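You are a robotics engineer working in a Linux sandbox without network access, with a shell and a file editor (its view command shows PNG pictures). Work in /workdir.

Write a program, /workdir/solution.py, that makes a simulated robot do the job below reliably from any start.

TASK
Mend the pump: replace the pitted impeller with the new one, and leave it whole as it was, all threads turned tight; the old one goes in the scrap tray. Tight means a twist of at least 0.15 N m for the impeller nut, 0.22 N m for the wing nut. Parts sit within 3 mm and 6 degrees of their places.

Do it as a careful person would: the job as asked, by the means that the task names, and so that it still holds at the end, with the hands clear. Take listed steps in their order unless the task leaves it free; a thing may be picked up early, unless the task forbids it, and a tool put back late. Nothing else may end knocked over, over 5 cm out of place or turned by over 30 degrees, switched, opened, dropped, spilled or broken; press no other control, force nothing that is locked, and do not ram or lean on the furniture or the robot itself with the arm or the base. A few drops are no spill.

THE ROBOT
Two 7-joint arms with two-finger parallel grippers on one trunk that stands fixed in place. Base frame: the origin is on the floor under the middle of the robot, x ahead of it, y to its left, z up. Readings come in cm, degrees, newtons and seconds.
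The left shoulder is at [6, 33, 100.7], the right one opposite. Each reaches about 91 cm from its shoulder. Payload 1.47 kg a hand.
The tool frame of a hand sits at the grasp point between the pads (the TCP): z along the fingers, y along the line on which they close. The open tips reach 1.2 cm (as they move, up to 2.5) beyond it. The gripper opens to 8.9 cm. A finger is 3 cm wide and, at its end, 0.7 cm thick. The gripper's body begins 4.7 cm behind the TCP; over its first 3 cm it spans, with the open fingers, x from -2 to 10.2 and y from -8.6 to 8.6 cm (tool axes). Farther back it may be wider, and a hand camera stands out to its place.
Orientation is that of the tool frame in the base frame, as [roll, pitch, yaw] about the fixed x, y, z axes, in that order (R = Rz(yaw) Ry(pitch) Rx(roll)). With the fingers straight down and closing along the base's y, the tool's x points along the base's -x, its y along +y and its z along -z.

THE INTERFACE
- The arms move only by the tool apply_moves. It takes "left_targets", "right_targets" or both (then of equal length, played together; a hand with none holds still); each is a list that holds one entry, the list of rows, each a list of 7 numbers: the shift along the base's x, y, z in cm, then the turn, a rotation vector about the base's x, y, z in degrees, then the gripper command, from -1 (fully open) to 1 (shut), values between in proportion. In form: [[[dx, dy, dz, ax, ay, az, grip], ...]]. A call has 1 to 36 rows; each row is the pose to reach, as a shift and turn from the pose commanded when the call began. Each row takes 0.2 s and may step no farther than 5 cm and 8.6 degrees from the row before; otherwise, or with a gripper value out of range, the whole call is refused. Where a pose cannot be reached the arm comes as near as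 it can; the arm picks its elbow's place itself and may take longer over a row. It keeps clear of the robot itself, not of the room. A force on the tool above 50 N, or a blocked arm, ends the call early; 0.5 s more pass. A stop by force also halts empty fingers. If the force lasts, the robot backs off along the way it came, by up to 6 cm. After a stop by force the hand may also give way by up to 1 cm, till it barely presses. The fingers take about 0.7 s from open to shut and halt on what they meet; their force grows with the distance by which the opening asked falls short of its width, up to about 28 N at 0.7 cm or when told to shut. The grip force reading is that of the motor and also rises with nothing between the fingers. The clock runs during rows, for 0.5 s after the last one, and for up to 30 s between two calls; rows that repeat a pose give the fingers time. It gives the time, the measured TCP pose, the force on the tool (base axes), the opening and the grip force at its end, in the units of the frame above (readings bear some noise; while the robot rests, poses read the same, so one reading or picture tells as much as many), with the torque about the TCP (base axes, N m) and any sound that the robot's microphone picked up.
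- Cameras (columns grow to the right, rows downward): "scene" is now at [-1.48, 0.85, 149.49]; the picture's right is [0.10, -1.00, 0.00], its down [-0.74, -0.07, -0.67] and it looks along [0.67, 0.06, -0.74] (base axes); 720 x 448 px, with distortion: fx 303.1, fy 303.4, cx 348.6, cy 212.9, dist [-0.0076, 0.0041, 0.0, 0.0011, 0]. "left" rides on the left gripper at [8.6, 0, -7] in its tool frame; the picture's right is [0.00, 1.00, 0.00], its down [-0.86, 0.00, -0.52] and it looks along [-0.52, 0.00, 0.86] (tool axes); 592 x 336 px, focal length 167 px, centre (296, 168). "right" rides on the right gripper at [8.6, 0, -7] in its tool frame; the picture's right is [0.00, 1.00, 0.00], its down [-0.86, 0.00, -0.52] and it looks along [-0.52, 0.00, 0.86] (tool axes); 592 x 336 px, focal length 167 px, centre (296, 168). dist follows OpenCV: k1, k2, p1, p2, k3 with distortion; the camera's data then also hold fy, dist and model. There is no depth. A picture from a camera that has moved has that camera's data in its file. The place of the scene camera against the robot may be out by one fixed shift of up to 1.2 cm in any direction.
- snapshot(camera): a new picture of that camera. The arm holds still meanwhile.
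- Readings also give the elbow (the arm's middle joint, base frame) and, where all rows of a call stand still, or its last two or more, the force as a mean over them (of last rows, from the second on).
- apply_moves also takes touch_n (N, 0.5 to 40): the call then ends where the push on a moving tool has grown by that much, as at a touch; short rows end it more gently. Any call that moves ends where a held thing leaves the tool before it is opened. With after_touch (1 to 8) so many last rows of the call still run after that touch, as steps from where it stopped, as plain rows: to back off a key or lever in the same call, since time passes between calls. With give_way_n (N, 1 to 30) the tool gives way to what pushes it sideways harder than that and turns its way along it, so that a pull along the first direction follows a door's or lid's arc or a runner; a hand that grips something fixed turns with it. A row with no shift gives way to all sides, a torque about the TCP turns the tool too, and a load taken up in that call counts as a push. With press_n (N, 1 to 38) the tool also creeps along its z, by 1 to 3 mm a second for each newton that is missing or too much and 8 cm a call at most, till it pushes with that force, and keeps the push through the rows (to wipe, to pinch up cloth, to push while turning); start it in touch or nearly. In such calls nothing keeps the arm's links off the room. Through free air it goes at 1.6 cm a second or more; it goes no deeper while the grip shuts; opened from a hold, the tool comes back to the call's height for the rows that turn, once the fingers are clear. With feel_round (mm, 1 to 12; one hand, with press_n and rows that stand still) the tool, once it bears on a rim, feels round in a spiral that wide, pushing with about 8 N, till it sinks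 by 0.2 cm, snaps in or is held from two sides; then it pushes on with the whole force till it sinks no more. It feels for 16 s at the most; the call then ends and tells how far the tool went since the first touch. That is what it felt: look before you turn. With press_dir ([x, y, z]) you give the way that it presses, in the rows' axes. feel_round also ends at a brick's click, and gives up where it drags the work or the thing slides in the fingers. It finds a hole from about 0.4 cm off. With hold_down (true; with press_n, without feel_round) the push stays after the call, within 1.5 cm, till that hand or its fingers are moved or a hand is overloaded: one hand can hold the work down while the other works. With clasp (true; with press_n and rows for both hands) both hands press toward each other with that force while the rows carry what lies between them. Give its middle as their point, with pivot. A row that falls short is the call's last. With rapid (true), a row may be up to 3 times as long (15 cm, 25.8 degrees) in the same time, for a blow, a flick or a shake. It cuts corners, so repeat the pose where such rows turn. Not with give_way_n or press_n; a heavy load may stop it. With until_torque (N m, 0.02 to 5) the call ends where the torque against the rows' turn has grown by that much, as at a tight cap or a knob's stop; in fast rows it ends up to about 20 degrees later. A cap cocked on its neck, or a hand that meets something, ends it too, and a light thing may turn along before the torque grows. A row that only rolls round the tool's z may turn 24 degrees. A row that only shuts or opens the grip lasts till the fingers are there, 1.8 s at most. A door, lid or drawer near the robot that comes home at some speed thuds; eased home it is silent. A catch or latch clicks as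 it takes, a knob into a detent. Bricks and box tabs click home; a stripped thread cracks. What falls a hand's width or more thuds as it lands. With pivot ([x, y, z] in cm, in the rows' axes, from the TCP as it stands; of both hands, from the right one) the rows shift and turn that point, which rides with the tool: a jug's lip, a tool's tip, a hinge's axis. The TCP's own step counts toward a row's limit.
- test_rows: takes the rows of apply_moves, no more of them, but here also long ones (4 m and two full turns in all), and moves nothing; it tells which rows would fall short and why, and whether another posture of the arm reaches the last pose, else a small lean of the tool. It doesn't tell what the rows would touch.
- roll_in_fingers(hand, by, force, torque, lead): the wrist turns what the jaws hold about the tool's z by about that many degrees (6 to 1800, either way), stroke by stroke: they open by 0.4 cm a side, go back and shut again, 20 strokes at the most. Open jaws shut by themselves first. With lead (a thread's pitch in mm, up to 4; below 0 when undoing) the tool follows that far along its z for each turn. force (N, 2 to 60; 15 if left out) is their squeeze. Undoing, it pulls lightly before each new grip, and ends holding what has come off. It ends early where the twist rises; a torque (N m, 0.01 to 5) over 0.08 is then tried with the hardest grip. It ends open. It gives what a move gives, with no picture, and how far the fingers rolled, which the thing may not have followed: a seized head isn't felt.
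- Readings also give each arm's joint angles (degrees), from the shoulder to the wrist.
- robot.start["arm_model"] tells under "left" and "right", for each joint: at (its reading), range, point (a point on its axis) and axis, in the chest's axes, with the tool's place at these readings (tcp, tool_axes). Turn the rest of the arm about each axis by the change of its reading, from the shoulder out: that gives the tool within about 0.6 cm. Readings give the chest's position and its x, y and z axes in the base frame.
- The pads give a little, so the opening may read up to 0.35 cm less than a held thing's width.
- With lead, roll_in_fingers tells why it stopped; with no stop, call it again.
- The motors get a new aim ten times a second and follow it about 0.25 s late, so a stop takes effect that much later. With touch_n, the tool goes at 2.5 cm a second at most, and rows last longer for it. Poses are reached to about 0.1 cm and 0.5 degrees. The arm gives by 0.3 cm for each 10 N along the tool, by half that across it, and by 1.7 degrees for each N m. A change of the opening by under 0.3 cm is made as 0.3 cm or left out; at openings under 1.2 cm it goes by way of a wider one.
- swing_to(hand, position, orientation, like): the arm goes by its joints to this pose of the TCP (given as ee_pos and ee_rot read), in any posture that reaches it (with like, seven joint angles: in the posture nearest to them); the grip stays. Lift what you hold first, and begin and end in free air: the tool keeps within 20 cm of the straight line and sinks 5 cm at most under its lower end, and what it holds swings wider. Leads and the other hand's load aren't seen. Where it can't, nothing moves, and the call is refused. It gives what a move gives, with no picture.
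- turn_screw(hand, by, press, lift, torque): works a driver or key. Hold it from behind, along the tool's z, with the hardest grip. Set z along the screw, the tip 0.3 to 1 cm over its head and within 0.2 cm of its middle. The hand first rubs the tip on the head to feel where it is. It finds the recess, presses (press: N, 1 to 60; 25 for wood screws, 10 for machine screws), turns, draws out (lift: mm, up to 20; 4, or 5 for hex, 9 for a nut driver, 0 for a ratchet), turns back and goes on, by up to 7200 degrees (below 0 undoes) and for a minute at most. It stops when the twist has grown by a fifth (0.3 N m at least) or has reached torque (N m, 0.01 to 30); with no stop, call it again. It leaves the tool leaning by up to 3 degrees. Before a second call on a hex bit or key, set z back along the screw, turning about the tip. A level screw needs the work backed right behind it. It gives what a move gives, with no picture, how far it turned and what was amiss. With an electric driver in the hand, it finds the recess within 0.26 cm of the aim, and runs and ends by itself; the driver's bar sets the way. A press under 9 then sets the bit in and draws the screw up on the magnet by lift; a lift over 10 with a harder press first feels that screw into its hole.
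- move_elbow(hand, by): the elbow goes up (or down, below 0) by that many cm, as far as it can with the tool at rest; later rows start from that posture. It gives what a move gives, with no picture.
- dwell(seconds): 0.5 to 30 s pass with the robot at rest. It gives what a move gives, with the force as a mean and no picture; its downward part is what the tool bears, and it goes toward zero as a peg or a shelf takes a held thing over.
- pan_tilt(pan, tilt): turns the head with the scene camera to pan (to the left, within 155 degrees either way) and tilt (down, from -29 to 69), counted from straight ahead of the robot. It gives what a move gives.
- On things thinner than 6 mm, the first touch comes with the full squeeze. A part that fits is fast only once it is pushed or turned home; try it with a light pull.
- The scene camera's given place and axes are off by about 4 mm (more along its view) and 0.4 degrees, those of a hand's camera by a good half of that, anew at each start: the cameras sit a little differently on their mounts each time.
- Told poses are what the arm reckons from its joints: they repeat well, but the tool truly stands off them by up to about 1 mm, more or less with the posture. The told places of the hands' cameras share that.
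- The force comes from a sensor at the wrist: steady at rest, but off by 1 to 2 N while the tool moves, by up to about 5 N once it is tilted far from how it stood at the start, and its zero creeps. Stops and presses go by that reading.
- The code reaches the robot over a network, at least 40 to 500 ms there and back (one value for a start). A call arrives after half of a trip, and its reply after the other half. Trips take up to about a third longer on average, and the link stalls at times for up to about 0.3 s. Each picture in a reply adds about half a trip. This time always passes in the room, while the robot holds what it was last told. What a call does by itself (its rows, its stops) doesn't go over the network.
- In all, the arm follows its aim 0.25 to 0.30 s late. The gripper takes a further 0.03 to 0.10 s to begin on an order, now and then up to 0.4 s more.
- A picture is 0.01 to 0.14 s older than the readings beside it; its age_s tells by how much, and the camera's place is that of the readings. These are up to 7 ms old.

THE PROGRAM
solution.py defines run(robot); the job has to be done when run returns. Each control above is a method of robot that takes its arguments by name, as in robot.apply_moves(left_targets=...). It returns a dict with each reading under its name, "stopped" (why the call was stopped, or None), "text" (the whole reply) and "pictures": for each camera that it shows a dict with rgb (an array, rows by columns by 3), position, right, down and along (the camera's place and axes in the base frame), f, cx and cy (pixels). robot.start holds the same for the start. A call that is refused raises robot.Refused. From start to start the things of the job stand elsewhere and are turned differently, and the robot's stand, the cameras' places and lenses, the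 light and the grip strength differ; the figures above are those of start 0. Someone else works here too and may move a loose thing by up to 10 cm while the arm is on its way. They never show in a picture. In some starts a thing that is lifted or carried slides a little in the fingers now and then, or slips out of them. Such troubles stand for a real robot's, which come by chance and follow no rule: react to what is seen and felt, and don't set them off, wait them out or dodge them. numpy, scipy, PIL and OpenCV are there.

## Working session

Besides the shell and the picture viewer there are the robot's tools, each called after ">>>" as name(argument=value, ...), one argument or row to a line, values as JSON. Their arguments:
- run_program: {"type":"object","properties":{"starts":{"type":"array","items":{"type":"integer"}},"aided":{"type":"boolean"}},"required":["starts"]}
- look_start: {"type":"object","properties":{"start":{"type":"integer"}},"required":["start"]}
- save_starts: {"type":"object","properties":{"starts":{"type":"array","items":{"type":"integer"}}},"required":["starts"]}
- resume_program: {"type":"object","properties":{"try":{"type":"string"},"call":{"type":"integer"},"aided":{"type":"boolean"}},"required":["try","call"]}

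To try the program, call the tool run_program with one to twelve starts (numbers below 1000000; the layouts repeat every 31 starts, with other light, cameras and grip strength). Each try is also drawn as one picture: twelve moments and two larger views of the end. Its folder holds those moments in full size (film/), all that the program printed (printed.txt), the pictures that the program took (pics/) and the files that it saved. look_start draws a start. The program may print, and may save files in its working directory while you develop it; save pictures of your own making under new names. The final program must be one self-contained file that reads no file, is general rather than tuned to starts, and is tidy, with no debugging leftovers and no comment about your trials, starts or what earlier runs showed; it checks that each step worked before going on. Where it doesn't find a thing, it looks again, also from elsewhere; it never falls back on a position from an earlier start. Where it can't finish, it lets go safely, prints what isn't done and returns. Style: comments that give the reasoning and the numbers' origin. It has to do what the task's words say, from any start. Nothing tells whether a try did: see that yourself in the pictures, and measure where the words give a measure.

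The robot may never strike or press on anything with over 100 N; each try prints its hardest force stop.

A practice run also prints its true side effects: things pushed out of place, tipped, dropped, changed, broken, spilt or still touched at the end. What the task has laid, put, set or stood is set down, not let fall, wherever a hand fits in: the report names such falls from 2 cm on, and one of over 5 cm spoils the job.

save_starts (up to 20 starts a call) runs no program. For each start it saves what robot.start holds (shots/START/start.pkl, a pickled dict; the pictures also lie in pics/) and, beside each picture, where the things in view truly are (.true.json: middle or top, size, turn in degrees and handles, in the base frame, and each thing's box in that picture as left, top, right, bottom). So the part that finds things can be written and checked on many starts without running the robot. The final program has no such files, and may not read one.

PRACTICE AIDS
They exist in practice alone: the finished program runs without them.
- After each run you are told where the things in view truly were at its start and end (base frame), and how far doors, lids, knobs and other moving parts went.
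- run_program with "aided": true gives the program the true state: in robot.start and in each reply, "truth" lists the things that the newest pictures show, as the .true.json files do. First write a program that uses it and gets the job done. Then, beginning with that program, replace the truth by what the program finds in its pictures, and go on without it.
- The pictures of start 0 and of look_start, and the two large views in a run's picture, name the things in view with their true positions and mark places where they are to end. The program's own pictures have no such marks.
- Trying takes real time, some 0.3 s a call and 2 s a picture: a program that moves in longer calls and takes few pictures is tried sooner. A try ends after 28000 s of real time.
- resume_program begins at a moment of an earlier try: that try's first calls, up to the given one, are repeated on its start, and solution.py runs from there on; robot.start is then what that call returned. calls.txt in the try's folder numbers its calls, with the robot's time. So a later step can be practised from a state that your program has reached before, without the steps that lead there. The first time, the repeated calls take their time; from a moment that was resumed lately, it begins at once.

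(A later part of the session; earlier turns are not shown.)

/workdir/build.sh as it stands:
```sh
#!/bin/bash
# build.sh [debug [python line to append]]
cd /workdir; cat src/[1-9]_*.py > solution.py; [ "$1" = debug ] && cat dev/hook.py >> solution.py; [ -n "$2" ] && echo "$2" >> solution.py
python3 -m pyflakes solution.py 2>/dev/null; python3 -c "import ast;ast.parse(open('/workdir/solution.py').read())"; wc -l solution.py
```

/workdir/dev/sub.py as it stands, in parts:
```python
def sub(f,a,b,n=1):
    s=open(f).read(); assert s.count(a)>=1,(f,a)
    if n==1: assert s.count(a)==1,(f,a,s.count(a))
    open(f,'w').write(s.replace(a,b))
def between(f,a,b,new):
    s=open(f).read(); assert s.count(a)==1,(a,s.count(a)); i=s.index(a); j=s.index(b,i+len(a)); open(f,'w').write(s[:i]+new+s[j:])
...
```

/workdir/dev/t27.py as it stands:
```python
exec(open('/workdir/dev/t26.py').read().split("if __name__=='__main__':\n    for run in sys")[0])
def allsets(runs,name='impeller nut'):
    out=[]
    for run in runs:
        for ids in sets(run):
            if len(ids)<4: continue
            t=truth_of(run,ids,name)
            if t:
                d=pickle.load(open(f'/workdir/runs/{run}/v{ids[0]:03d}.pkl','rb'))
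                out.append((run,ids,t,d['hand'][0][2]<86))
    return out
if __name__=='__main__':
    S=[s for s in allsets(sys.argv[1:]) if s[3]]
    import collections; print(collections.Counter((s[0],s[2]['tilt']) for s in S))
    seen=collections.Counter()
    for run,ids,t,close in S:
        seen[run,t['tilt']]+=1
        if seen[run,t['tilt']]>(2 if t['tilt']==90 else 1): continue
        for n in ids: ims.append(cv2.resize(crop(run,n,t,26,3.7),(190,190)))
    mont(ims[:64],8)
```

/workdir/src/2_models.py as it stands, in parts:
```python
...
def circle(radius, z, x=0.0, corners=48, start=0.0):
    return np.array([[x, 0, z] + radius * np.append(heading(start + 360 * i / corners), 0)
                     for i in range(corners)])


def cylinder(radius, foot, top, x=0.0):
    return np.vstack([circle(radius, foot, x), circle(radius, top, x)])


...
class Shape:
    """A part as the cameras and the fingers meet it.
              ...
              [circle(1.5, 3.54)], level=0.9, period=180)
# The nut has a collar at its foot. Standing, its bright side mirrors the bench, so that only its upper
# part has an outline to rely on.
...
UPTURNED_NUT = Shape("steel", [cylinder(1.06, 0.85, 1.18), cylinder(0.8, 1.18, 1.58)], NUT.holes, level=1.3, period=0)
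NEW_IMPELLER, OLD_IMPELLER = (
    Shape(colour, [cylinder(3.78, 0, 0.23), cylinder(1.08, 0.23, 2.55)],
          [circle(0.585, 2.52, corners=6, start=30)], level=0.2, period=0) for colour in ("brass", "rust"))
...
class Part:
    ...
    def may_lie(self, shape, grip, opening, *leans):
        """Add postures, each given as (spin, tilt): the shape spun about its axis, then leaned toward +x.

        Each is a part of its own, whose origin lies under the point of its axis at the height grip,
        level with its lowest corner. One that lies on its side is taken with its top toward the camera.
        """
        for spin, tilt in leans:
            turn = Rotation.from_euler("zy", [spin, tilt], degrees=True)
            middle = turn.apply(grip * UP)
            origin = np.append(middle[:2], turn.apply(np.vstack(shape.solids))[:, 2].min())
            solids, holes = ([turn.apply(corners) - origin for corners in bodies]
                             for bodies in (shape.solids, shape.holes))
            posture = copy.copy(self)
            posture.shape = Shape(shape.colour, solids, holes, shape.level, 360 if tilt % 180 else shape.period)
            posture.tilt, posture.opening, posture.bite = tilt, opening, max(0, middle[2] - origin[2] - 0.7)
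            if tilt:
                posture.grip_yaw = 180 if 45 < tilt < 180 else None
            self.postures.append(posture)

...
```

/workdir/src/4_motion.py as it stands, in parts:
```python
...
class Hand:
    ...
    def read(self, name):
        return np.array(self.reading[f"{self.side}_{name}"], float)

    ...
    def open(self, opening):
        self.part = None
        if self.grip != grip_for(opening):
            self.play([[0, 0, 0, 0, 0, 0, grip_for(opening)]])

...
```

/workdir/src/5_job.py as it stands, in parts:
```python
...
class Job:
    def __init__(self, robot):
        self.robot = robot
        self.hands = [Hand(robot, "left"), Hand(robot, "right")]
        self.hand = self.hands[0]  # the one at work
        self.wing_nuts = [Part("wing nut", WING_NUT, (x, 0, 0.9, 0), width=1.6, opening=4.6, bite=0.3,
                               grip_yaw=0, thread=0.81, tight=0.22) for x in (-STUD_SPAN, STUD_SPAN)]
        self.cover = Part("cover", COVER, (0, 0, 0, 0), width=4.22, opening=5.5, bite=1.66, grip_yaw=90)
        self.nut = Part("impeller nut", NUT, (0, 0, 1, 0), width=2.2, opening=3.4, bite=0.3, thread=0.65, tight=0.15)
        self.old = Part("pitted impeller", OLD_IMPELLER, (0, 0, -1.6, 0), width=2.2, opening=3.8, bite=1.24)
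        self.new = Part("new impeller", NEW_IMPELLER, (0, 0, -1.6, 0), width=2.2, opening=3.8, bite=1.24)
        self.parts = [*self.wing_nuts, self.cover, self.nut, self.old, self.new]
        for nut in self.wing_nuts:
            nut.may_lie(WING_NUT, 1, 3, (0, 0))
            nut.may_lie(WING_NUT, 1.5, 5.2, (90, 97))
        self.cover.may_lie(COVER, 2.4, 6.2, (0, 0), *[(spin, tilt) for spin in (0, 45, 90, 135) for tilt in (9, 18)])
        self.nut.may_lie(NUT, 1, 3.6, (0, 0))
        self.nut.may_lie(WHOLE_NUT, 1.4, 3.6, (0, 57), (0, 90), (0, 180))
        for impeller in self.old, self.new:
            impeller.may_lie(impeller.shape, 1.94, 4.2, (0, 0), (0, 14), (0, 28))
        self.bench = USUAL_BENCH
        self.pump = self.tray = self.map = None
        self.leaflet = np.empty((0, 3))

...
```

```bash
cd /workdir && sed -n 380,760p src/5_job.py
```

```text
            levels += [(self.pump[2] + up, views) for up in (-1, 0.5, 2)]
        found, best = None, 0.9
        for z, views in levels:
            for posture in part.postures:
                score, pose = match(views, posture.shape, np.array([*place[:2], z, 0]), radius)
                if score > 0.3:
                    pose, quality, _ = fit(views, posture.shape, pose, [0.5, 0.5, 0.5, 10 * bool(posture.shape.period)])
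                    if score + quality > best:
                        found, best = copy.copy(posture), score + quality
                        found.pose = pose
        if found and found.pose[2] < self.bench + 0.7:
            found.pose[2] = self.bench + TRAY_FLOOR * self.in_tray(found.pose)
        return found

    # Taking and leaving loose parts -----------------------------------------------------------

    def pick_up(self, hand, part, tilts=(0,)):
        """Take a loose part. Someone may move it meanwhile, so it is seen again at each stage of the way."""
        for _ in range(4):
            stance = self.stance(hand, part, part.pose, tilts)
            if stance is None:
                break
            tcp, yaw, tilt = stance
            self.travel(hand, tcp, yaw, tilt)
            hand.open(part.opening)
            if self.resight(hand, part, 13) > 1.5:
                continue
            # Down to where the tips are still over every part, then by feel, then a last small correction.
            for up, radius, slack in ((4.5, 13, 0.8), (0, 3, 0.5), (None, 0, 0)):
                if part.grip_yaw is not None:
                    yaw += wrap(part.pose[3] + part.grip_yaw - yaw, 180)
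                tcp = part.grasp_point(part.pose, tool_rotation(yaw, tilt))
                hand.glide(tcp + UP * (0 if up is None else 4.5), yaw)
                if up is None:
                    hand.close(part)
                    hand.carry(part, part.pose)
                    self.rise(hand)
                    return
                if (up == 0 and hand.feel_to(tcp[2], 6, step=0.45)) or self.resight(hand, part, radius) > slack:
                    break
        raise Trouble("the hand found no way to it")

    def fetch(self, part, hands):
        """Get a loose part into one of these hands, held upright. If none gets at it, it is brought nearer."""
        if not any(self.stance(hand, part, part.pose, TILTS) for hand in self.hands):
            hemmed_in = copy.copy(part.postures[0])
            hemmed_in.pose = part.pose
            self.rescue(hemmed_in)
            self.search(part)
        hand = next((hand for hand in hands if self.stance(hand, part, part.pose)), None)
        if hand is None:
            able = [hand for hand in self.hands if self.stance(hand, part, part.pose, TILTS)]
            helper, hand = self.nearest(part.pose, able), hands[0]
            self.pick_up(helper, part, TILTS)
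            self.park(helper, part, hand)
        self.pick_up(hand, part)
        return hand

    def rescue(self, part):
        """Take a part in whatever posture it lies, and leave it in the open, turned toward upright."""
        offset = part.pose[:3] - self.pump[:3]
        if part.upright is self.nut and distance(part.pose, self.pump) < 3.6 and offset[2] < -0.3:
            # In the housing the fingers fit only astride a radius, between hub and wall and over the vanes.
            angle = np.degrees(np.arctan2(offset[1], offset[0]))
            part.pose = np.array([*(self.pump[:2] + 2.15 * heading(angle)), self.pump[2] - 1.4, angle])
            part.opening, part.bite, part.grip_yaw, part.tilt = 2.9, 0.8, 0, 0
        for hand in sorted(self.hands, key=lambda hand: distance(hand.shoulder, part.pose)):
            stance = self.stance(hand, part, part.pose, (-20, -10, 0, 10, 20), least=-0.5)
            if stance:
                break
        else:
            if part.grip_yaw is None:
                raise Trouble("the hand finds no way to it")
            part.grip_yaw, part.tilt, part.opening = None, 0, max(part.opening, 5.2)
            return self.rescue(part)
        tcp, yaw, tilt = stance
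        self.travel(hand, tcp, yaw, tilt, height=max(TRAVEL, tcp[2] - self.bench + 4.5))
        hand.open(part.opening)
        hand.glide(tcp + 4.5 * UP)
        hand.feel_to(tcp[2], 5)
        hand.carry(part, part.pose)
        hand.play([[0, 0, 0, 0, 0, 0, 1]])
        if hand.feel_to(hand.aim[2] + 4, 15, step=0.45):
            hand.part = None
            raise Trouble("it sticks")
        if part.tilt > 45:
            # Tilting the hand brings the foot down, at the fingers' edge. The part rocks the rest of the way.
            tilt, hand.hold[0] = min(tilt + part.tilt, STEEPEST), -1.5
        self.park(hand, part, tilt=tilt)

    def park(self, hand, part, taker=None, tilt=None):
        """Set the held part on the nearest bare spot of the bench from which the taker can get it."""
        self.rise(hand)
        view = self.overview()
        score, tray = match([view], TRAY, self.tray, 14)
        if score > 0.4 and distance(tray, self.tray) > 3:
            self.tray = tray
        bench = BenchMap(view, self.bench, self.map)
        places = bench.places[::3, ::3].reshape(-1, 2)
        room = bench.room(places)
        # The head's picture is off by up to 2 cm, and may miss small parts or those behind the arm.
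        for pose, radius in [(self.pump, 8.7), *[(point, 1) for point in placed(TRAY_RIM, self.tray)],
                             *[(other.pose, other.shape.radius + 2) for other in self.others(part)]]:
            room = np.minimum(room, np.linalg.norm(places - pose[:2], axis=1) - radius)
        # A centimetre more room, up to 5, is worth a way that is 4 cm longer.
        margins = np.minimum(room - part.shape.radius, 5)
        costs = (np.linalg.norm(places - hand.aim[:2], axis=1) - 4 * margins
                 + 0.3 * np.linalg.norm(places - hand.shoulder[:2], axis=1))
        for i in sorted(np.flatnonzero(margins >= 1), key=costs.__getitem__):
            foot, least = np.array([*places[i], self.bench, 0]), min(0.6 * margins[i], 2)
            if (taker or hand).shortfall(foot[:3] + 8 * UP, tool_rotation(0)) > -2:
                continue
            stance = self.stance(hand, part, foot, (hand.tilt if tilt is None else tilt,), least, held=True)
            if stance:
                foot[3] = stance[1] + hand.hold[3]
                if part is not part.upright or self.stance(taker or hand, part, foot, least=least):
                    return self.set_down(hand, part, stance, self.bench)
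        raise Trouble("there is no room to set it down")

    def set_down(self, hand, part, stance, floor):
        tcp, yaw, tilt = stance
        self.travel(hand, tcp, yaw, tilt)
        hand.glide(tcp + 4.5 * UP)
        # The force reading wavers by 2 N on the move, so an early stop is tried again, harder. A part that
        # has slid in the fingers lands a little early; anything that could be in the way is higher than that.
        if all(hand.feel_to(tcp[2] - 0.6, force) and hand.aim[2] > tcp[2] + 1.4 for force in (2.5, 5)):
            raise Trouble("something is in the way")
        part.pose = hand.carried_pose()
        part.pose[2] = floor
        hand.open(part.opening)
        hand.glide(hand.aim + 5 * UP)
        if part is part.upright:
            self.resight(hand, part, 4)

    # Taking the pump apart --------------------------------------------------------------------

    def grasp_on_pump(self, hand, part, wrist):
        """Close on a part that is on its seat or thread, with the wrist as near as may be to that angle."""
        seat = self.seat(part, hand)
        yaw = hand.bearing(seat) + wrist
        if part.grip_yaw is not None:
            yaw += wrap(part.pose[3] + part.grip_yaw - yaw, 180)
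        self.travel(hand, seat, yaw)
        hand.open(part.opening)
        pose = self.sight_on_pump(hand, hand.look(), part)
        if pose is None:
            raise Trouble("it is not on the pump")
        if part.grip_yaw is not None:
            yaw += wrap(pose[3] + part.grip_yaw - yaw, 180)
        # Sight gives the height only roughly; a part that is about down is quite down.
        part.pose = np.array([*seat[:2], seat[2] if pose[2] < seat[2] + 0.3 else pose[2], pose[3]])
        tcp = part.grasp_point(part.pose, tool_rotation(yaw))
        hand.glide([*tcp[:2], min(hand.aim[2], tcp[2] + 3.5)], yaw)
        if hand.feel_to(tcp[2], 6, step=0.45) and hand.aim[2] > tcp[2] + 0.4:
            raise Trouble("the fingers met something on the way down")
        hand.close(part)

    def lift_off(self, hand, part):
        """Draw a part straight up until it is clear of the studs and the shaft."""
        if part.thread:
            self.grasp_on_pump(hand, part, 140 if part.grip_yaw is not None else 60)
            self.unscrew(hand, part)
        else:
            self.grasp_on_pump(hand, part, np.clip(hand.yaw - hand.bearing(hand.aim), 120, 240))
            hand.carry(part, part.pose)
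            if hand.feel_to(hand.aim[2] + self.pump[2] + STUD_TOP + 0.5 - part.pose[2], 20, step=0.45):
                hand.part = None
                raise Trouble("it sticks")
        self.rise(hand)

    def regrip(self, hand, part, angle):
        """Let go of a nut, roll back by that angle and take it again where its thread has brought it."""
        shift = part.grasp_point(part.pose, tool_rotation(0)) - hand.aim
        wide = grip_for(part.opening)
        hand.play([[0, 0, 0, 0, 0, 0, wide], [*shift, 0, 0, 0, wide],
                   *[[*shift, *row[3:6], wide] for row in hand.roll(angle)], [*shift, 0, 0, angle, 1]])
        hand.check_grip(part)

    def unscrew(self, hand, part):
        """Undo a nut stroke by stroke, pulling lightly in each: when nothing holds against that, it is free."""
        seat = self.seat(part, hand)
        sweep = 240 if part.grip_yaw is None else 180
        for _ in range(round(part.thread / LEAD / sweep) + 10):
            angle = min(sweep, hand.bearing(seat) + 300 - hand.yaw)
            hand.play(hand.roll(angle, angle * LEAD + PULL))
            part.pose[2] = min(part.pose[2] + angle * LEAD, seat[2] + part.thread)
            part.pose[3] += angle
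            if hand.pull < 2:
                hand.carry(part, part.pose + [0, 0, PULL, 0])
                if not hand.feel_to(hand.aim[2] + 1.2, 4):
                    return
                hand.part = None
            self.regrip(hand, part, -sweep)
        raise Trouble("it does not come off its thread")

    def take_off(self, part):
        if self.on_pump(part):
            hand = self.fitters(part)[0]
            self.lift_off(hand, part)
            self.park(hand, part)

    def tray_stance(self, hand, part):
        """How to set the held impeller in the tray: in its middle, or off it by what room there is."""
        for tilts in ((0,), TILTS if hand is self.nearest(self.tray) else TILTS[:3]):
            for share in (0, 0.5, 1):
                feet = placed(box((-2.6, 2.6), (-1.1, 1.1), (0,)) * share + TRAY_FLOOR * UP, self.tray)
                foot = min(feet, key=lambda foot: distance(foot, hand.shoulder))
                stance = self.stance(hand, part, foot, tilts, least=0.8, held=True)
                if stance:
                    return stance
        return None

    def scrap(self, part):
        if self.on_pump(part):
            hand = self.nearest(self.tray, self.fitters(part))
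            self.lift_off(hand, part)
        elif self.in_tray(part.pose):
            return
        else:
            hand = self.fetch(part, [self.nearest(self.tray)])
        for _ in range(5):
            stance = self.tray_stance(hand, part)
            if stance is None and hand is not self.nearest(self.tray):
                self.park(hand, part, self.nearest(self.tray))
                return self.scrap(part)
            if stance is None:
                raise Trouble("the tray is out of reach")
            # The tray is loose too: it has to be where it was when the hand has come over it.
            self.travel(hand, *stance)
            view = hand.look().without([(part.shape.solids, hand.carried_pose())])
            score, pose = match([view], TRAY, self.tray, 14)
            if score < 0.4:
                score, pose = match([self.overview()], TRAY, self.tray, 40)
            if score < 0.4:
                raise Trouble("the tray is not to be seen")
            moved, self.tray = distance(pose, self.tray), pose
            stance = self.tray_stance(hand, part)
            if moved < 2 and stance:
                self.set_down(hand, part, stance, self.bench + TRAY_FLOOR)
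                if self.in_tray(part.pose):
                    return
                break
        raise Trouble("it is not in the tray")

    # Putting it together ----------------------------------------------------------------------

    def measure_hold(self, hand, part):
        """See how the part lies in the fingers now: it may have slid."""
        view, pose = hand.look(), hand.carried_pose()
        seen, quality, _ = max((fit([view], part.shape, pose - [0, 0, slide, 0],
                                    [0.15, 0.05, 0.4, 5 * bool(part.shape.period)]) for slide in (0, 0.4, 0.8)),
                               key=lambda found: round(found[1], 1))
        if quality > 0.4:
            pose = seen
        elif not part.thread:
            raise Trouble("it sits askew in the fingers")
        if part is self.new:
            pose[3], _ = vane_yaw([view], pose)
        hand.carry(part, pose)

    def offer(self, hand, part, yaw):
        """Bring the held part just over its stud or shaft. Gives the TCP's height when it is seated."""
        seat = self.seat(part, hand)
        tcp = seat[:3] - tool_rotation(yaw).apply(hand.hold[:3])
        hand.glide([*tcp[:2], tcp[2] - seat[2] + hand.pump[2] + STUD_TOP + 0.8], yaw, 0)
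        return tcp[2]

    def put_on(self, part):
        """Fit the cover over its studs or the impeller on its shaft."""
        if self.on_pump(part):
            hand = self.fitters(part)[0]
            self.lift_off(hand, part)
        else:
            hand = self.fetch(part, self.fitters(part))
        seat = self.seat(part, hand)
        # The cover goes back the way round that it was; the impeller fits in six ways.
        yaws = hand.yaws(seat, seat[3] - hand.hold[3], 60 if part is self.new else 360)
        if not len(yaws):
            yaws = hand.yaws(seat, seat[3] - hand.hold[3], 180)
        self.travel(hand, seat, min(yaws, key=lambda yaw: abs(yaw - hand.yaw) + abs(yaw - hand.bearing(seat) - 180)))
        for _ in range(3):
            self.measure_hold(hand, part)
            yaw = hand.yaw + wrap(seat[3] - hand.carried_pose()[3], 60)
            level = self.offer(hand, part, yaw)
            hand.feel_to(level - 0.3, 6)
            if hand.aim[2] > level + 0.3:
                hand.feel_round()
                hand.glide(tilt=0)
                hand.feel_to(level - 0.3, 6)
            if hand.aim[2] < level + 0.3:
                part.pose = seat
                return self.inspect(hand, part)
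            hand.feel_to(self.bench + TRAVEL, 20, step=0.45)
        raise Trouble("it does not go down")

    def catch_thread(self, hand, part):
        """Set the held nut on its stud and turn it under a light push until a pull no longer lifts it."""
        seat = self.seat(part, hand)
        yaw = hand.bearing(seat) + 300
        self.travel(hand, seat, yaw)
        for attempt in range(4):
            self.measure_hold(hand, part)
            level = self.offer(hand, part, yaw)
            if not hand.feel_to(level + part.thread - 0.6, 3, step=0.15):
                raise Trouble("it did not meet its stud")
            if attempt:
                hand.feel_round()
            hand.play(hand.roll(-240, -0.1 - 240 * LEAD))
            part.pose = np.array([*seat[:2], seat[2] + part.thread - 0.1 - 240 * LEAD, hand.carried_pose()[3]])
            low = hand.aim + 0.1 * UP
            hand.play(hand.roll(0, 0.1 + PULL))
            if hand.pull > 2 or hand.feel_to(low[2] + 1.8, 4):
                hand.part = None
                return hand.glide(low, tilt=0)
            hand.glide(yaw=yaw, tilt=0)
        raise Trouble("its thread does not catch")

    def tighten(self, hand, part):
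        """Turn on in small steps, reading the twist at rest, up to 1.45 times that asked. Gives the most reached."""
        hand.open(part.opening)
        zero, most = hand.read("ft_torque")[2], 0.0
        self.regrip(hand, part, 180 * (hand.yaw - hand.bearing(hand.aim) < 140))
        for _ in range(24):
            hand.play(hand.roll(-3, step=1.5))
            part.pose[3] -= 3
            most = max(most, hand.read("ft_torque")[2] - zero)
            if most >= 1.45 * part.tight:
                break
        return most

    def screw_on(self, part):
        if self.on_pump(part):
            hand = self.fitters(part)[0]
            self.grasp_on_pump(hand, part, 220)
        else:
            hand = self.fetch(part, self.fitters(part))
            self.catch_thread(hand, part)
        seat = self.seat(part, hand)
        sweep = 240 if part.grip_yaw is None else 180
        for _ in range(round(part.thread / LEAD / sweep) + 8):
            if hand.yaw - hand.bearing(seat) < 140:
                self.regrip(hand, part, min(sweep, hand.bearing(seat) + 320 - hand.yaw))
            yaw = hand.yaw
            angle = max(-sweep, hand.bearing(seat) + 60 - yaw)
            # Fast rows overrun a stop by up to 20 degrees, so the last two turns go slowly.
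            step = 10 if part.pose[2] < seat[2] + 720 * LEAD else 22.5
            stopped = hand.play(hand.roll(angle, angle * LEAD, step), until_torque=0.08)
            part.pose[2] = max(seat[2], part.pose[2] + (hand.yaw - yaw) * LEAD)
            part.pose[3] += hand.yaw - yaw
            if stopped and self.tighten(hand, part) >= part.tight + 0.02:
                # The fingers slip on the round nut at about 0.2 N m. Its knurl jerks them as they do,
                # and each such stroke takes it a degree further.
                for _ in range(6 * (part.grip_yaw is None)):
                    self.regrip(hand, part, hand.bearing(seat) + 300 - hand.yaw)
                    hand.play(hand.roll(-sweep, step=10))
                return self.inspect(hand, part)
        raise Trouble("it does not come tight")

    def inspect(self, hand, part):
        """Let go of a fitted part and see that it is down on its seat."""
        seat = self.seat(part, hand)
        hand.open(part.opening)
        hand.glide(hand.aim + 3.5 * UP)
        pose = self.sight_on_pump(hand, hand.look(), part)
        if pose is None or abs(pose[2] - seat[2]) > 0.4:
            raise Trouble("it is not down on its seat")
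        part.pose = pose


def run(robot):
    Job(robot).run()
```

```bash
cd /workdir && cat dev/hook.py dev/scen.py dev/sub.py dev/t28.py dev/t29.py; ls runs | tail -30; ls /tmp/src_022
```

```text
# ---- development hook ----
import pickle as _pk, traceback as _tb, inspect as _ins, sys as _sys
np.set_printoptions(precision=2, suppress=True, linewidth=220)
_S = {"n": 0, "calls": 0, "truth": None, "t": 0, "seen": {}, "depth": 0}
INJECT = None
_print = print; _log = open("log.txt", "w")
def print(*a):
    _print(*a, file=_log, flush=True)
    if not str(a[0]).startswith(" "): _print(f"[#{_S['calls']}]", *a)
def _stack():
    return ">".join(f.function for f in _ins.stack()[::-1] if f.function in vars(Job) and f.function not in ("run", "insist"))
def _truth(reply):
    for x in reply.get("truth") or []:
        if "centre" in x and x["name"] != "leaflet":
            key = (x["name"], tuple(x["centre"]), x["yaw"], x["tilt"])
            if key not in _S["seen"]:
                _S["seen"][key] = 1
                print("            T", x["name"], x["centre"][:2], "foot", x["foot_top_z"][0], "yaw", x["yaw"], "tilt", x["tilt"])
class _Robot:
    def __init__(s, r): s.r = r; s.start = r.start; s.Refused = r.Refused; _truth(r.start)
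    def inject(s, k):
        """Let a carried part fall after a random way, as a slip would."""
        h = "left" if "left_targets" in k else "right"; hand = _S["job"].hands[h == "right"]; rows = np.array(k[h + "_targets"][0])
        if not hand.part: _S["way"] = None; return None
        if _S.get("way") is None:
            armed = _rng.random() < INJECT["p"].get(hand.part.name, 0) and _S.get("drops", 0) < INJECT["max"]
            _S["way"] = _rng.uniform(*INJECT["range"]) if armed else 1e9
        ways = np.cumsum(np.linalg.norm(np.diff(np.vstack([[0, 0, 0], rows[:, :3]]), axis=0), axis=1))
        if ways[-1] < _S["way"] or len(k) > 1: _S["way"] -= ways[-1]; return None
        i = int(np.argmax(ways >= _S["way"])); rows = rows[:i + 2]; rows[i:, 6] = grip_for(hand.opening + 0.9)
        rows = np.vstack([rows, rows[-1], rows[-1]]); rows[-1, 6] = 1
        r = dict(s.r.apply_moves(**{h + "_targets": [rows.tolist()]})); r["stopped"] = "the held thing left the tool"
        _S["drops"] = _S.get("drops", 0) + 1; print("DROP", hand.part.name, "from", hand.aim + rows[i, :3], _stack()); return r
    def apply_moves(s, **k):
        r = (INJECT and s.inject(k)) or s.r.apply_moves(**k); _S["calls"] += 1; _S["t"] = r["t"]
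        h = "left" if "left_targets" in k else "right"; rows = k[h + "_targets"][0]
        o = {a: b for a, b in k.items() if "targets" not in a}
        ex = " OUT:" + r["text"].split("out of reach")[1][:160] if "out of reach" in r["text"] else ""
        print(f"  #{_S['calls']} {r['t']:.0f} {_stack()[-44:]} {h[0]} n{len(rows)} {np.array(rows[-1])[[0,1,2,5]]} {o or ''} -> {r[h+'_ee_pos']} {r[h+'_ee_rot']} F{r[h+'_force']} Tz {r[h+'_ft_torque'][2]} w {r[h+'_grip_width']} g {r[h+'_gripper_force']} q {r[h+'_joint angles'][2]:.0f} {r[h+'_joint angles'][6]:.0f}", (r["stopped"] or "")[:90], ex)
        _truth(r); return r
    def snapshot(s, **k):
        r = s.r.snapshot(**k); _S["calls"] += 1; _S["truth"] = r.get("truth"); _truth(r); return r
    def swing_to(s, **k):
        r = s.r.swing_to(**k); _S["calls"] += 1; h = k["hand"]; print(f"  #{_S['calls']} {r['t']:.0f} swing", h, np.array(k["position"]), r[h + "_ee_pos"], r[h + "_ee_rot"], r[h + "_joint angles"]); return r
    def pan_tilt(s, **k): _S["calls"] += 1; return s.r.pan_tilt(**k)
_vi = View.__init__
def _view(self, picture, mount=np.zeros(6), hand=None):
    _vi(self, picture, mount, hand); _S["n"] += 1; self.id = _S["n"]
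    p = {k: v for k, v in picture.items() if k != "rgb"}; p["png"] = cv2.imencode(".png", picture["rgb"])[1].tobytes()
    _pk.dump({"pic": p, "mount": np.array(mount), "hand": hand and (np.array(hand[0]), hand[1].as_quat(), hand[2]), "truth": _S["truth"], "where": _stack()}, open(f"v{self.id:03d}.pkl", "wb"))
    print(f"  #{_S['calls']} VIEW {self.id} {_stack()}")
View.__init__ = _view
def _name(shape): return next((k for k, v in globals().items() if v is shape), None) or next(f"{p.name}/{p.tilt}" for q in _S["job"].parts for p in q.postures if p.shape is shape)
_m, _f, _v = match, fit, vane_yaw
def match(views, shape, near, radius, avoid=(), turn=None):
    r = _m(views, shape, near, radius, avoid, turn)
    if len(views) == 1 or r[0] > 0.3: print(f"      match v{views[0].id} {_name(shape)} near {np.array(near)} r{radius} -> {r[0]:.2f} {r[1]}")
    return r
def fit(views, shape, pose, freedom, mount=None):
    r = _f(views, shape, pose, freedom, mount); print(f"      fit v{views[0].id} {_name(shape)} from {np.array(pose)} -> {r[0]} q {r[1]:.2f}", r[2] if mount is not None else ""); return r
def vane_yaw(views, pose):
    r = _v(views, pose); print(f"      vanes v{views[0].id} -> {r[0]:.1f} {r[1]:.2f}"); return r
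def run(robot):
    try:
        global _rng; _rng = np.random.default_rng(int(abs(sum(robot.start["left_ee_pos"]) * 1000)) + (INJECT or {}).get("seed", 0))
        _S["job"] = Job(_Robot(robot)); _S["job"].run()
    except Exception:
        print("CRASH", _tb.format_exc())
    print("END t", _S["t"])

# ---- scenario harness: lay parts in awkward ways and let the program get them back ----
def _where(job, name):
    r = job.robot.r.snapshot(camera="scene"); _S["calls"] += 1
    r2 = job.robot.r.snapshot(camera=job.hand.side); _S["calls"] += 1
    return sorted({(tuple(x["centre"][:2]), x["foot_top_z"][0], x["yaw"], x["tilt"]) for x in r["truth"] + r2["truth"] if x["name"].endswith(name)})
def _scenario(job, part, kind):
    hand = job.fetch(part, job.fitters(part)); P = job.pump; rng = _rng
    if kind in ("tip", "tip2"):
        p = copy.copy(part.postures[0]); hand.part = p; hand.hold[0] = -1.5
        job.park(hand, p, tilt=STEEPEST)
    else:
        a = rng.uniform(0, 360); h = None
        if kind == "near": r = rng.uniform(8, 11.5); h = job.bench + 9.4; a = rng.choice([90, 270]) + rng.choice([-1, 1]) * rng.uniform(25, 70)
        if kind == "housing": r = rng.uniform(1.8, 3.4)
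        if kind == "rim": r = rng.uniform(4.3, 5.2)
        if kind == "top": r = rng.uniform(3, 5.5)
        if kind == "off": r = rng.uniform(1, 4)
        xy = P[:2] + r * heading(a)
        if kind == "tray": xy = placed(np.array([rng.uniform(-6, 6), rng.uniform(-4.5, 4.5), 0]), job.tray)[:2]
        job.travel(hand, xy)
        if kind in ("housing", "rim", "top", "off"): hand.feel_to(hand.aim[2] - SINK, 3)
        hand.open(part.opening)
    job.rise(hand)
    print("SCEN", part.name, kind, "pump", P[:2], "->", _where(job, part.name))
def run(robot):
    global _rng; _rng = np.random.default_rng(int(abs(sum(robot.start["left_ee_pos"]) * 1000)) + SEED)
    job = _S["job"] = Job(_Robot(robot))
    def play(part, kinds):
        for kind in kinds:
            try: _scenario(job, part, kind)
            except Exception: print("SETUP FAILED", _tb.format_exc()[-300:]); job.let_go(); return
            for attempt in range(TRIES):
                try:
                    job.let_go(); job.search(part)
                    if job.on_pump(part): job.take_off(part)
                    hand = job.fetch(part, job.fitters(part)); job.park(hand, part)
                    print("  RESULT", part.name, kind, "ok", attempt, _where(job, part.name)); print("OK", part.name, kind, attempt); break
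                except (Trouble, robot.Refused) as e: print("Trouble", part.name, kind, e)
            else: print("FAILED", part.name, kind, _where(job, part.name)); job.let_go(); return
    try:
        job.insist("survey", job.survey, None)
        for nut in job.wing_nuts: job.insist("off", job.take_off, nut); play(nut, PLAN.get("wing", []))
        if set(PLAN) - {"wing"}:
            job.insist("off", job.take_off, job.cover); job.insist("shaft", job.read_shaft, None); job.insist("off", job.take_off, job.nut)
            play(job.nut, PLAN.get("nut", [])); play(job.cover, PLAN.get("cover", []))
        if "new" in PLAN:
            job.insist("scrap", job.scrap, job.old); play(job.new, PLAN["new"])
        job.insist("away", job.withdraw, None)
    except Exception: print("CRASH", _tb.format_exc())
    print("END t", _S["t"])
SEED = 0; SINK = 2.0; TRIES = 2
_h = Job.haunts
def _haunts(self, part):
    for i, x in enumerate(_h(self, part)):
        if i < 4: yield x
Job.haunts = _haunts
def sub(f,a,b,n=1):
    s=open(f).read(); assert s.count(a)>=1,(f,a)
    if n==1: assert s.count(a)==1,(f,a,s.count(a))
    open(f,'w').write(s.replace(a,b))
def between(f,a,b,new):
    s=open(f).read(); assert s.count(a)==1,(a,s.count(a)); i=s.index(a); j=s.index(b,i+len(a)); open(f,'w').write(s[:i]+new+s[j:])
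O='/workdir/src/2_models.py';M='/workdir/src/4_motion.py'; J='/workdir/src/5_job.py'; V='/workdir/src/3_vision.py'; H='/workdir/dev/hook.py'
exec(open('/workdir/dev/t27.py').read().split("if __name__=='__main__':\n    S=")[0])
from multiprocessing import Pool
def soft(views,shape,pose):
    out=[];hol=[]
    for v in views:
        p,n,px,w=find_edges(v,shape,pose,2); m=np.sum((v.project(placed(p,pose))-px)*n,1); out.append(w*np.exp(-m**2/0.7))
    return float(np.concatenate(out).mean())
def holes(views,shape,pose):
    out=[]
    for v in views:
        L=np.log(v.rgb.sum(2)+0.1); c=0
        for h in shape.holes:
            P=placed(h,pose)
            if cv2.contourArea(np.float32(v.project(P)),True)<-6:
                m=P.mean(0); a,b=sample(L,v.project(np.array([m+0.4*(P-m),m+1.55*(P-m)]))); c=np.median(b)-np.median(a)
        out.append(np.tanh(2*c))
    return float(np.mean(out))
def one(s):
    run,ids,t,close=s; views=[rv(run,n) for n in ids]; j=job_for(run,views[0]); j.nut.pose=None
    vs=[j.bench_view(v,j.nut) for v in views] if t['centre'][2]<78 else views
    z=74.05 if t['centre'][2]<78 else 80.4
    P=Part('n',NUT,(0,0,0,0),2.2,3.4,.3); P.may_lie(NUT,1,3.6,(0,0)); P.may_lie(WHOLE_NUT,1.4,3.6,(0,57),(0,90)); P.postures.append(copy.copy(P)); P.postures[-1].shape=UPTURNED_NUT; P.postures[-1].tilt=180
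    rows=[]
    for p in P.postures:
        for yaw in (0,90,180,270) if p.shape.period else (0,):
            sc,pose=match(vs,p.shape,np.array([*t['centre'][:2],z,yaw]),1.5,turn=90)
            pose,q,_=fit(vs,p.shape,pose,[.5,.5,ZF if z<78 else .5,15*bool(p.shape.period)])
            rows.append((p.tilt,pose,sc,q,soft(vs,p.shape,pose),holes(vs,p.shape,pose)))
    return s,rows
ZF=float(sys.argv[1])
S=allsets(sys.argv[2:])
with Pool(2) as pool: R=pool.map(one,S)
pickle.dump(R,open('/tmp/R.pkl','wb'))
import pickle,sys,numpy as np
R=pickle.load(open('/tmp/R.pkl','rb'))
for (run,ids,t,close),rows in sorted(R,key=lambda r:(r[0][3],r[0][2]['tilt'])):
    if int(sys.argv[1])!=close: continue
    s=''
    for tilt in (0,57,90,180):
        rr=sorted([r for r in rows if r[0]==tilt],key=lambda r:-(r[4]+.5*r[5]))
        r=rr[0]; s+=f' | {tilt}: y{r[1][3]%360:3.0f} z{r[1][2]:.1f} m{r[2]:.2f} q{r[3]:.2f} s{r[4]:.2f} h{r[5]:.2f}'
        if tilt==90: s+=f' (y{rr[1][1][3]%360:3.0f} s{rr[1][4]:.2f} h{rr[1][5]:.2f})'
    print(run[2:],ids[0],t['tilt'],s)
023_start29
023_start3
023_start30
023_start4
023_start5
023_start6
023_start7
024_start31
024_start32
024_start33
024_start37
024_start40
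024_start41
024_start42
024_start44
024_start58
024_start59
024_start60
024_start61
025_start10
025_start13
025_start5
026_start13
026_start22
026_start5
026_start7
027_start13
027_start22
027_start5
027_start7
1_head.py
2_models.py
3_vision.py
4_motion.py
5_job.py
```

```bash
cd /workdir && cat dev/t27.py | head -60; cat dev/t26.py | head -40; sed -n 1,200p /tmp/src_022/5_job.py | grep -n "def " 
```

```text
exec(open('/workdir/dev/t26.py').read().split("if __name__=='__main__':\n    for run in sys")[0])
def allsets(runs,name='impeller nut'):
    out=[]
    for run in runs:
        for ids in sets(run):
            if len(ids)<4: continue
            t=truth_of(run,ids,name)
            if t:
                d=pickle.load(open(f'/workdir/runs/{run}/v{ids[0]:03d}.pkl','rb'))
                out.append((run,ids,t,d['hand'][0][2]<86))
    return out
if __name__=='__main__':
    S=[s for s in allsets(sys.argv[1:]) if s[3]]
    import collections; print(collections.Counter((s[0],s[2]['tilt']) for s in S))
    seen=collections.Counter()
    for run,ids,t,close in S:
        seen[run,t['tilt']]+=1
        if seen[run,t['tilt']]>(2 if t['tilt']==90 else 1): continue
        for n in ids: ims.append(cv2.resize(crop(run,n,t,26,3.7),(190,190)))
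    mont(ims[:64],8)
exec(open('/workdir/dev/t24.py').read().split("if __name__")[0])
import sys
def sets(run):
    L=open(f'/workdir/runs/{run}/log.txt').read().split('\n')
    ids=[int(l.split()[2]) for l in L if 'VIEW' in l and 'examine' in l]
    return [ids[i:i+4] for i in range(0,len(ids),4)]
def truth_of(run,ids,name):
    for n in ids:
        d=pickle.load(open(f'/workdir/runs/{run}/v{n:03d}.pkl','rb'))
        for t in d['truth'] or []:
            if t['name']==name and distance(t['centre'],d['hand'][0])<14 and not (t['tilt']==0 and abs(t['foot_top_z'][0]-82.4)<.1): return t
if __name__=='__main__':
    for run in sys.argv[1:]:
        for ids in sets(run):
            t=truth_of(run,ids,'impeller nut')
            if t and ids[0]>60:
                print(run,ids,t['centre'],t['yaw'],t['tilt'],t.get('handles'),[k for k in t])
                for n in ids: ims.append(cv2.resize(crop(run,n,t,22,4.4),(190,190)))
    mont(ims[:64],8)
19:    def __init__(self, robot):
34:    def run(self):
50:    def insist(self, name, step, part):
64:    def let_go(self):
76:    def withdraw(self):
83:    def rise(self, hand):
87:    def rest(self, hand):
95:    def travel(self, hand, place, yaw=None, tilt=0, height=TRAVEL):
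110:    def nearest(self, place, hands=None):
113:    def seat(self, part, hand=None):
118:    def fitters(self, part):
126:    def on_pump(self, part):
129:    def in_tray(self, place):
133:    def others(self, part):
136:    def stance(self, hand, part, foot, tilts=(0,), least=0.4, held=False):
162:    def overview(self):
165:    def overviews(self):
174:    def survey(self):
193:    def measure_pump(self, place):
```

```bash
cd /workdir && cp -r src /tmp/src_027 && cat > dev/e4.py <<'EOF'
exec(open('/workdir/dev/sub.py').read())
between(O,"# The nut has a collar at its foot.","NEW_IMPELLER, OLD_IMPELLER",'''# The nut has a collar at its foot. Standing, its bright side mirrors the bench, so that only the end
# that is uppermost has an outline to rely on.
NUT_HOLES = [circle(0.42, 1.58), circle(0.42, 0)[::-1]]
WHOLE_NUT = Shape("steel", [cylinder(0.8, 0, 0.4), cylinder(1.06, 0.4, 1.58)], NUT_HOLES, level=1, period=0)
NUT = Shape("steel", [cylinder(1.06, 1.2, 1.58)], NUT_HOLES, level=1.5, period=0)
NUT_FOOT = Shape("steel", [cylinder(0.8, 0, 0.4), cylinder(1.06, 0.4, 0.73)], NUT_HOLES, level=1.3, period=0)
''')
sub(O,"origin = np.append(middle[:2], turn.apply(np.vstack(shape.solids))[:, 2].min())",
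 "origin = np.append(middle[:2], min(0, turn.apply(np.vstack(shape.solids + shape.holes))[:, 2].min()))")
sub(J,"""        self.nut.may_lie(WHOLE_NUT, 1.4, 3.6, (0, 57), (0, 90), (0, 180))
""","""        self.nut.may_lie(WHOLE_NUT, 1.4, 3.6, (0, 57), (0, 90))
        self.nut.may_lie(NUT_FOOT, 0.6, 3.6, (0, 180))
""")
EOF
python3 dev/e4.py && ./build.sh debug && cat dev/t24.py | head -40
python3 - <<'EOF'
s=open('/workdir/dev/t28.py').read()
s=s.replace("P.postures.append(copy.copy(P)); P.postures[-1].shape=UPTURNED_NUT; P.postures[-1].tilt=180","P.may_lie(NUT_FOOT,.6,3.6,(0,180))")
open('/workdir/dev/t28.py','w').write(s)
EOF
time python3 dev/t28.py 0.1 025_start10 025_start13 025_start5 026_start13 026_start22 026_start5 026_start7 027_start13 027_start22 027_start5 027_start7; python3 dev/t29.py 1
```

```text
1569 solution.py
exec(open('/workdir/dev/e3.py').read())
ims=[]
def best_view(run,name,tilt,lo,hi):
    c=[]
    for n in range(lo,hi):
        try: d=pickle.load(open(f'/workdir/runs/{run}/v{n:03d}.pkl','rb'))
        except: break
        for t in d['truth'] or []:
            if t['name']==name and abs(t['tilt']-tilt)<3 and d['hand']: c.append((distance(t['centre'],d['hand'][0]),n,t))
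    return sorted(c,key=lambda e:e[0])
def crop(run,n,t,half=55,k=2.8):
    v=rv(run,n); uv=v.project(np.array(t['centre'])); off=half-uv
    im=cv2.warpAffine(v.raw,np.array([[k,0,off[0]*k],[0,k,off[1]*k]],float),(int(2*half*k),int(2*half*k)),flags=cv2.INTER_CUBIC); im=(255*(im/255.)**0.8).astype(np.uint8)
    cv2.putText(im,f"{run[4:]}:{n} t{t['tilt']}",(5,18),0,0.5,(255,255,0),1); return im
if __name__=='__main__':
  for run,name,tilt,lo,hi,k,half in [('023_start27','impeller nut',180,67,75,3,40),('023_start27','impeller nut',0,60,67,1,40),('023_start13','impeller nut',180,20,40,1,55),('023_start3','impeller nut',0,24,40,1,55),('023_start1','impeller nut',55,31,50,2,55),('023_start28','wing nut',97,13,40,2,40),('023_start30','wing nut',97,13,40,1,40),('023_start7','pump cover',8,19,22,1,110),('023_start29','pump cover',68,19,22,1,110),('023_start4','pump cover',15,19,22,1,110),('023_start5','pitted impeller',109,24,26,1,80)]:
    for d,n,t in best_view(run,name,tilt,lo,hi)[:k]: ims.append(cv2.resize(crop(run,n,t,half,154/half),(308,308))); print(run,n,t['centre'],t['size'],t['yaw'],t['tilt'])
  mont(ims,5)
6_start22 38 0  | 0: y  0 z74.1 m0.78 q0.83 s0.74 h1.00 | 57: y165 z74.1 m0.77 q0.49 s0.38 h-0.07 | 90: y 47 z74.1 m0.77 q0.51 s0.37 h-0.20 (y192 s0.36 h-0.27) | 180: y  0 z74.2 m0.60 q0.47 s0.37 h1.00
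6_start22 48 0  | 0: y  0 z74.1 m0.78 q0.85 s0.75 h0.99 | 57: y166 z74.1 m0.77 q0.49 s0.38 h-0.07 | 90: y302 z74.1 m0.78 q0.47 s0.35 h-0.20 (y 45 s0.36 h-0.27) | 180: y  0 z74.2 m0.60 q0.48 s0.38 h0.99
7_start13 38 0  | 0: y  0 z74.1 m0.75 q0.80 s0.68 h0.99 | 57: y293 z74.1 m0.70 q0.42 s0.23 h0.65 | 90: y210 z74.1 m0.71 q0.45 s0.34 h-0.16 (y121 s0.34 h-0.33) | 180: y  0 z74.2 m0.56 q0.49 s0.35 h0.99
7_start13 46 0  | 0: y  0 z73.9 m0.65 q0.55 s0.40 h1.00 | 57: y239 z74.0 m0.76 q0.41 s0.28 h0.23 | 90: y149 z74.0 m0.78 q0.39 s0.26 h-0.19 (y320 s0.26 h-0.29) | 180: y  0 z74.1 m0.63 q0.51 s0.38 h0.97
7_start13 82 0  | 0: y  0 z73.9 m0.68 q0.58 s0.41 h1.00 | 57: y  1 z74.1 m0.78 q0.35 s0.26 h0.27 | 90: y332 z74.0 m0.80 q0.39 s0.28 h-0.22 (y253 s0.29 h-0.33) | 180: y  0 z74.1 m0.65 q0.54 s0.39 h0.98
7_start22 38 0  | 0: y  0 z74.1 m0.77 q0.82 s0.72 h0.99 | 57: y164 z74.1 m0.76 q0.49 s0.37 h-0.09 | 90: y 36 z74.1 m0.76 q0.45 s0.33 h-0.21 (y194 s0.34 h-0.34) | 180: y  0 z74.2 m0.59 q0.44 s0.36 h0.99
7_start22 56 0  | 0: y  0 z74.1 m0.78 q0.82 s0.74 h1.00 | 57: y308 z74.1 m0.75 q0.41 s0.27 h0.31 | 90: y 46 z74.1 m0.76 q0.47 s0.35 h-0.27 (y212 s0.34 h-0.32) | 180: y  0 z74.2 m0.59 q0.49 s0.38 h1.00
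7_start22 74 0  | 0: y  0 z74.1 m0.77 q0.86 s0.74 h1.00 | 57: y309 z74.1 m0.76 q0.40 s0.27 h0.42 | 90: y 34 z74.1 m0.77 q0.49 s0.34 h-0.22 (y299 s0.33 h-0.29) | 180: y  0 z74.2 m0.60 q0.52 s0.40 h1.00
7_start22 92 0  | 0: y  0 z74.1 m0.78 q0.85 s0.74 h1.00 | 57: y309 z74.1 m0.76 q0.39 s0.26 h0.43 | 90: y 34 z74.1 m0.78 q0.45 s0.33 h-0.33 (y302 s0.33 h-0.32) | 180: y  0 z74.2 m0.60 q0.49 s0.39 h1.00
7_start22 110 0  | 0: y  0 z74.1 m0.78 q0.83 s0.73 h1.00 | 57: y166 z74.1 m0.77 q0.48 s0.38 h-0.09 | 90: y 46 z74.1 m0.77 q0.49 s0.35 h-0.31 (y 31 s0.34 h-0.32) | 180: y  0 z74.2 m0.59 q0.46 s0.37 h0.99
7_start22 119 0  | 0: y  0 z74.1 m0.78 q0.84 s0.74 h0.99 | 57: y346 z74.1 m0.75 q0.41 s0.30 h0.17 | 90: y302 z74.1 m0.77 q0.47 s0.34 h-0.20 (y 46 s0.37 h-0.26) | 180: y  0 z74.2 m0.60 q0.47 s0.38 h0.99
7_start5 38 0  | 0: y  0 z74.1 m0.74 q0.84 s0.66 h1.00 | 57: y192 z74.1 m0.72 q0.46 s0.33 h-0.12 | 90: y236 z74.1 m0.73 q0.43 s0.32 h-0.14 (y317 s0.32 h-0.36) | 180: y  0 z74.2 m0.57 q0.40 s0.29 h1.00
7_start5 56 0  | 0: y  0 z74.1 m0.74 q0.84 s0.69 h1.00 | 57: y193 z74.1 m0.74 q0.47 s0.36 h-0.10 | 90: y240 z74.1 m0.75 q0.47 s0.35 h-0.30 (y316 s0.33 h-0.34) | 180: y  0 z74.2 m0.58 q0.47 s0.33 h1.00
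7_start5 74 0  | 0: y  0 z74.1 m0.76 q0.81 s0.67 h1.00 | 57: y195 z74.1 m0.76 q0.48 s0.34 h-0.16 | 90: y253 z74.1 m0.77 q0.47 s0.35 h-0.15 (y331 s0.32 h-0.25) | 180: y  0 z74.2 m0.59 q0.44 s0.32 h1.00
7_start5 92 0  | 0: y  0 z74.1 m0.75 q0.82 s0.67 h1.00 | 57: y195 z74.1 m0.76 q0.47 s0.35 h-0.13 | 90: y 77 z74.1 m0.77 q0.44 s0.32 h-0.27 (y330 s0.31 h-0.28) | 180: y  0 z74.2 m0.59 q0.44 s0.30 h1.00
7_start5 110 0  | 0: y  0 z74.1 m0.75 q0.81 s0.68 h1.00 | 57: y197 z74.1 m0.76 q0.47 s0.34 h-0.17 | 90: y329 z74.1 m0.77 q0.45 s0.33 h-0.29 (y262 s0.34 h-0.35) | 180: y  0 z74.2 m0.60 q0.44 s0.32 h1.00
7_start13 91 54  | 0: y  0 z73.9 m0.56 q0.34 s0.22 h-0.03 | 57: y217 z73.9 m0.75 q0.58 s0.40 h0.29 | 90: y147 z74.0 m0.73 q0.43 s0.30 h-0.05 (y328 s0.27 h-0.03) | 180: y  0 z74.0 m0.65 q0.43 s0.30 h-0.04
7_start22 47 54  | 0: y  0 z74.0 m0.76 q0.46 s0.34 h0.03 | 57: y226 z74.1 m0.87 q0.87 s0.68 h0.63 | 90: y304 z74.1 m0.82 q0.49 s0.35 h-0.08 (y211 s0.34 h-0.07) | 180: y  0 z74.1 m0.71 q0.44 s0.31 h-0.06
7_start22 128 54  | 0: y  0 z74.0 m0.73 q0.49 s0.36 h-0.16 | 57: y208 z74.1 m0.85 q0.79 s0.63 h0.52 | 90: y209 z74.1 m0.79 q0.41 s0.30 h-0.02 (y314 s0.34 h-0.16) | 180: y  0 z74.1 m0.67 q0.44 s0.32 h-0.17
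7_start22 65 55  | 0: y  0 z74.0 m0.74 q0.46 s0.36 h-0.15 | 57: y225 z74.1 m0.86 q0.87 s0.70 h0.69 | 90: y212 z74.1 m0.81 q0.49 s0.35 h0.12 (y122 s0.35 h-0.10) | 180: y  0 z74.1 m0.70 q0.42 s0.30 h-0.20
7_start5 47 55  | 0: y  0 z74.0 m0.66 q0.38 s0.29 h0.34 | 57: y134 z74.1 m0.76 q0.80 s0.59 h0.68 | 90: y143 z74.1 m0.72 q0.41 s0.29 h0.10 (y 29 s0.29 h-0.07) | 180: y  0 z74.0 m0.65 q0.30 s0.21 h-0.04
6_start22 29 90  | 0: y  0 z74.1 m0.80 q0.49 s0.35 h-0.29 | 57: y218 z74.1 m0.75 q0.54 s0.39 h0.19 | 90: y209 z74.1 m0.78 q0.66 s0.46 h0.63 (y219 s0.42 h0.44) | 180: y  0 z74.2 m0.67 q0.38 s0.27 h-0.31
7_start13 29 90  | 0: y  0 z74.0 m0.79 q0.54 s0.37 h-0.36 | 57: y204 z74.1 m0.74 q0.52 s0.39 h0.15 | 90: y192 z74.1 m0.76 q0.75 s0.60 h0.85 (y 11 s0.49 h0.38) | 180: y  0 z74.2 m0.66 q0.49 s0.34 h-0.37
7_start13 55 90  | 0: y  0 z74.0 m0.69 q0.34 s0.25 h-0.45 | 57: y232 z74.0 m0.74 q0.42 s0.31 h0.03 | 90: y246 z74.0 m0.77 q0.48 s0.33 h0.11 (y131 s0.32 h-0.23) | 180: y  0 z74.1 m0.71 q0.44 s0.30 h-0.49
7_start13 73 90  | 0: y  0 z74.0 m0.69 q0.34 s0.24 h-0.37 | 57: y210 z74.0 m0.76 q0.47 s0.29 h-0.13 | 90: y345 z74.0 m0.77 q0.52 s0.37 h0.38 (y138 s0.31 h-0.03) | 180: y  0 z74.0 m0.71 q0.56 s0.40 h-0.44
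7_start22 29 90  | 0: y  0 z74.1 m0.79 q0.49 s0.35 h-0.32 | 57: y343 z74.1 m0.74 q0.46 s0.32 h-0.02 | 90: y208 z74.1 m0.76 q0.61 s0.44 h0.28 (y214 s0.42 h0.19) | 180: y  0 z74.2 m0.65 q0.38 s0.27 h-0.29
7_start22 83 90  | 0: y  0 z74.0 m0.78 q0.47 s0.36 h-0.42 | 57: y219 z74.1 m0.74 q0.49 s0.38 h0.21 | 90: y205 z74.1 m0.76 q0.58 s0.42 h-0.14 (y214 s0.39 h-0.10) | 180: y  0 z74.1 m0.67 q0.42 s0.31 h-0.36
7_start22 101 90  | 0: y  0 z74.0 m0.78 q0.51 s0.37 h-0.31 | 57: y220 z74.1 m0.74 q0.59 s0.39 h0.20 | 90: y214 z74.1 m0.77 q0.59 s0.40 h0.19 (y197 s0.39 h0.13) | 180: y  0 z74.1 m0.67 q0.41 s0.31 h-0.25
7_start5 29 90  | 0: y  0 z74.0 m0.79 q0.50 s0.38 h-0.31 | 57: y203 z74.1 m0.77 q0.48 s0.34 h0.18 | 90: y182 z74.1 m0.79 q0.64 s0.49 h0.43 (y286 s0.37 h-0.12) | 180: y  0 z74.2 m0.65 q0.43 s0.32 h-0.31
7_start5 65 90  | 0: y  0 z74.0 m0.78 q0.41 s0.31 h-0.43 | 57: y250 z74.1 m0.74 q0.46 s0.33 h0.04 | 90: y223 z74.1 m0.78 q0.60 s0.44 h0.35 (y117 s0.27 h-0.15) | 180: y  0 z74.2 m0.66 q0.39 s0.28 h-0.39
7_start5 83 90  | 0: y  0 z74.0 m0.82 q0.54 s0.37 h-0.38 | 57: y189 z74.1 m0.78 q0.55 s0.38 h0.15 | 90: y168 z74.1 m0.80 q0.74 s0.55 h0.54 (y358 s0.39 h0.02) | 180: y  0 z74.2 m0.69 q0.43 s0.32 h-0.39
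7_start5 101 90  | 0: y  0 z74.0 m0.82 q0.52 s0.38 h-0.36 | 57: y188 z74.1 m0.77 q0.54 s0.39 h0.11 | 90: y163 z74.1 m0.80 q0.72 s0.52 h0.47 (y271 s0.37 h-0.10) | 180: y  0 z74.2 m0.70 q0.46 s0.33 h-0.38
7_start5 119 90  | 0: y  0 z74.0 m0.83 q0.52 s0.37 h-0.33 | 57: y187 z74.1 m0.78 q0.54 s0.40 h0.06 | 90: y166 z74.1 m0.81 q0.75 s0.53 h0.71 (y266 s0.39 h-0.11) | 180: y  0 z74.2 m0.70 q0.47 s0.34 h-0.36
7_start13 64 180  | 0: y  0 z73.9 m0.48 q0.33 s0.24 h1.00 | 57: y 28 z74.0 m0.68 q0.39 s0.26 h0.27 | 90: y146 z74.0 m0.69 q0.39 s0.27 h0.19 (y326 s0.26 h-0.10) | 180: y  0 z73.9 m0.64 q0.70 s0.45 h1.00
real	1m40.387s
user	3m15.358s
sys	0m1.002s
```

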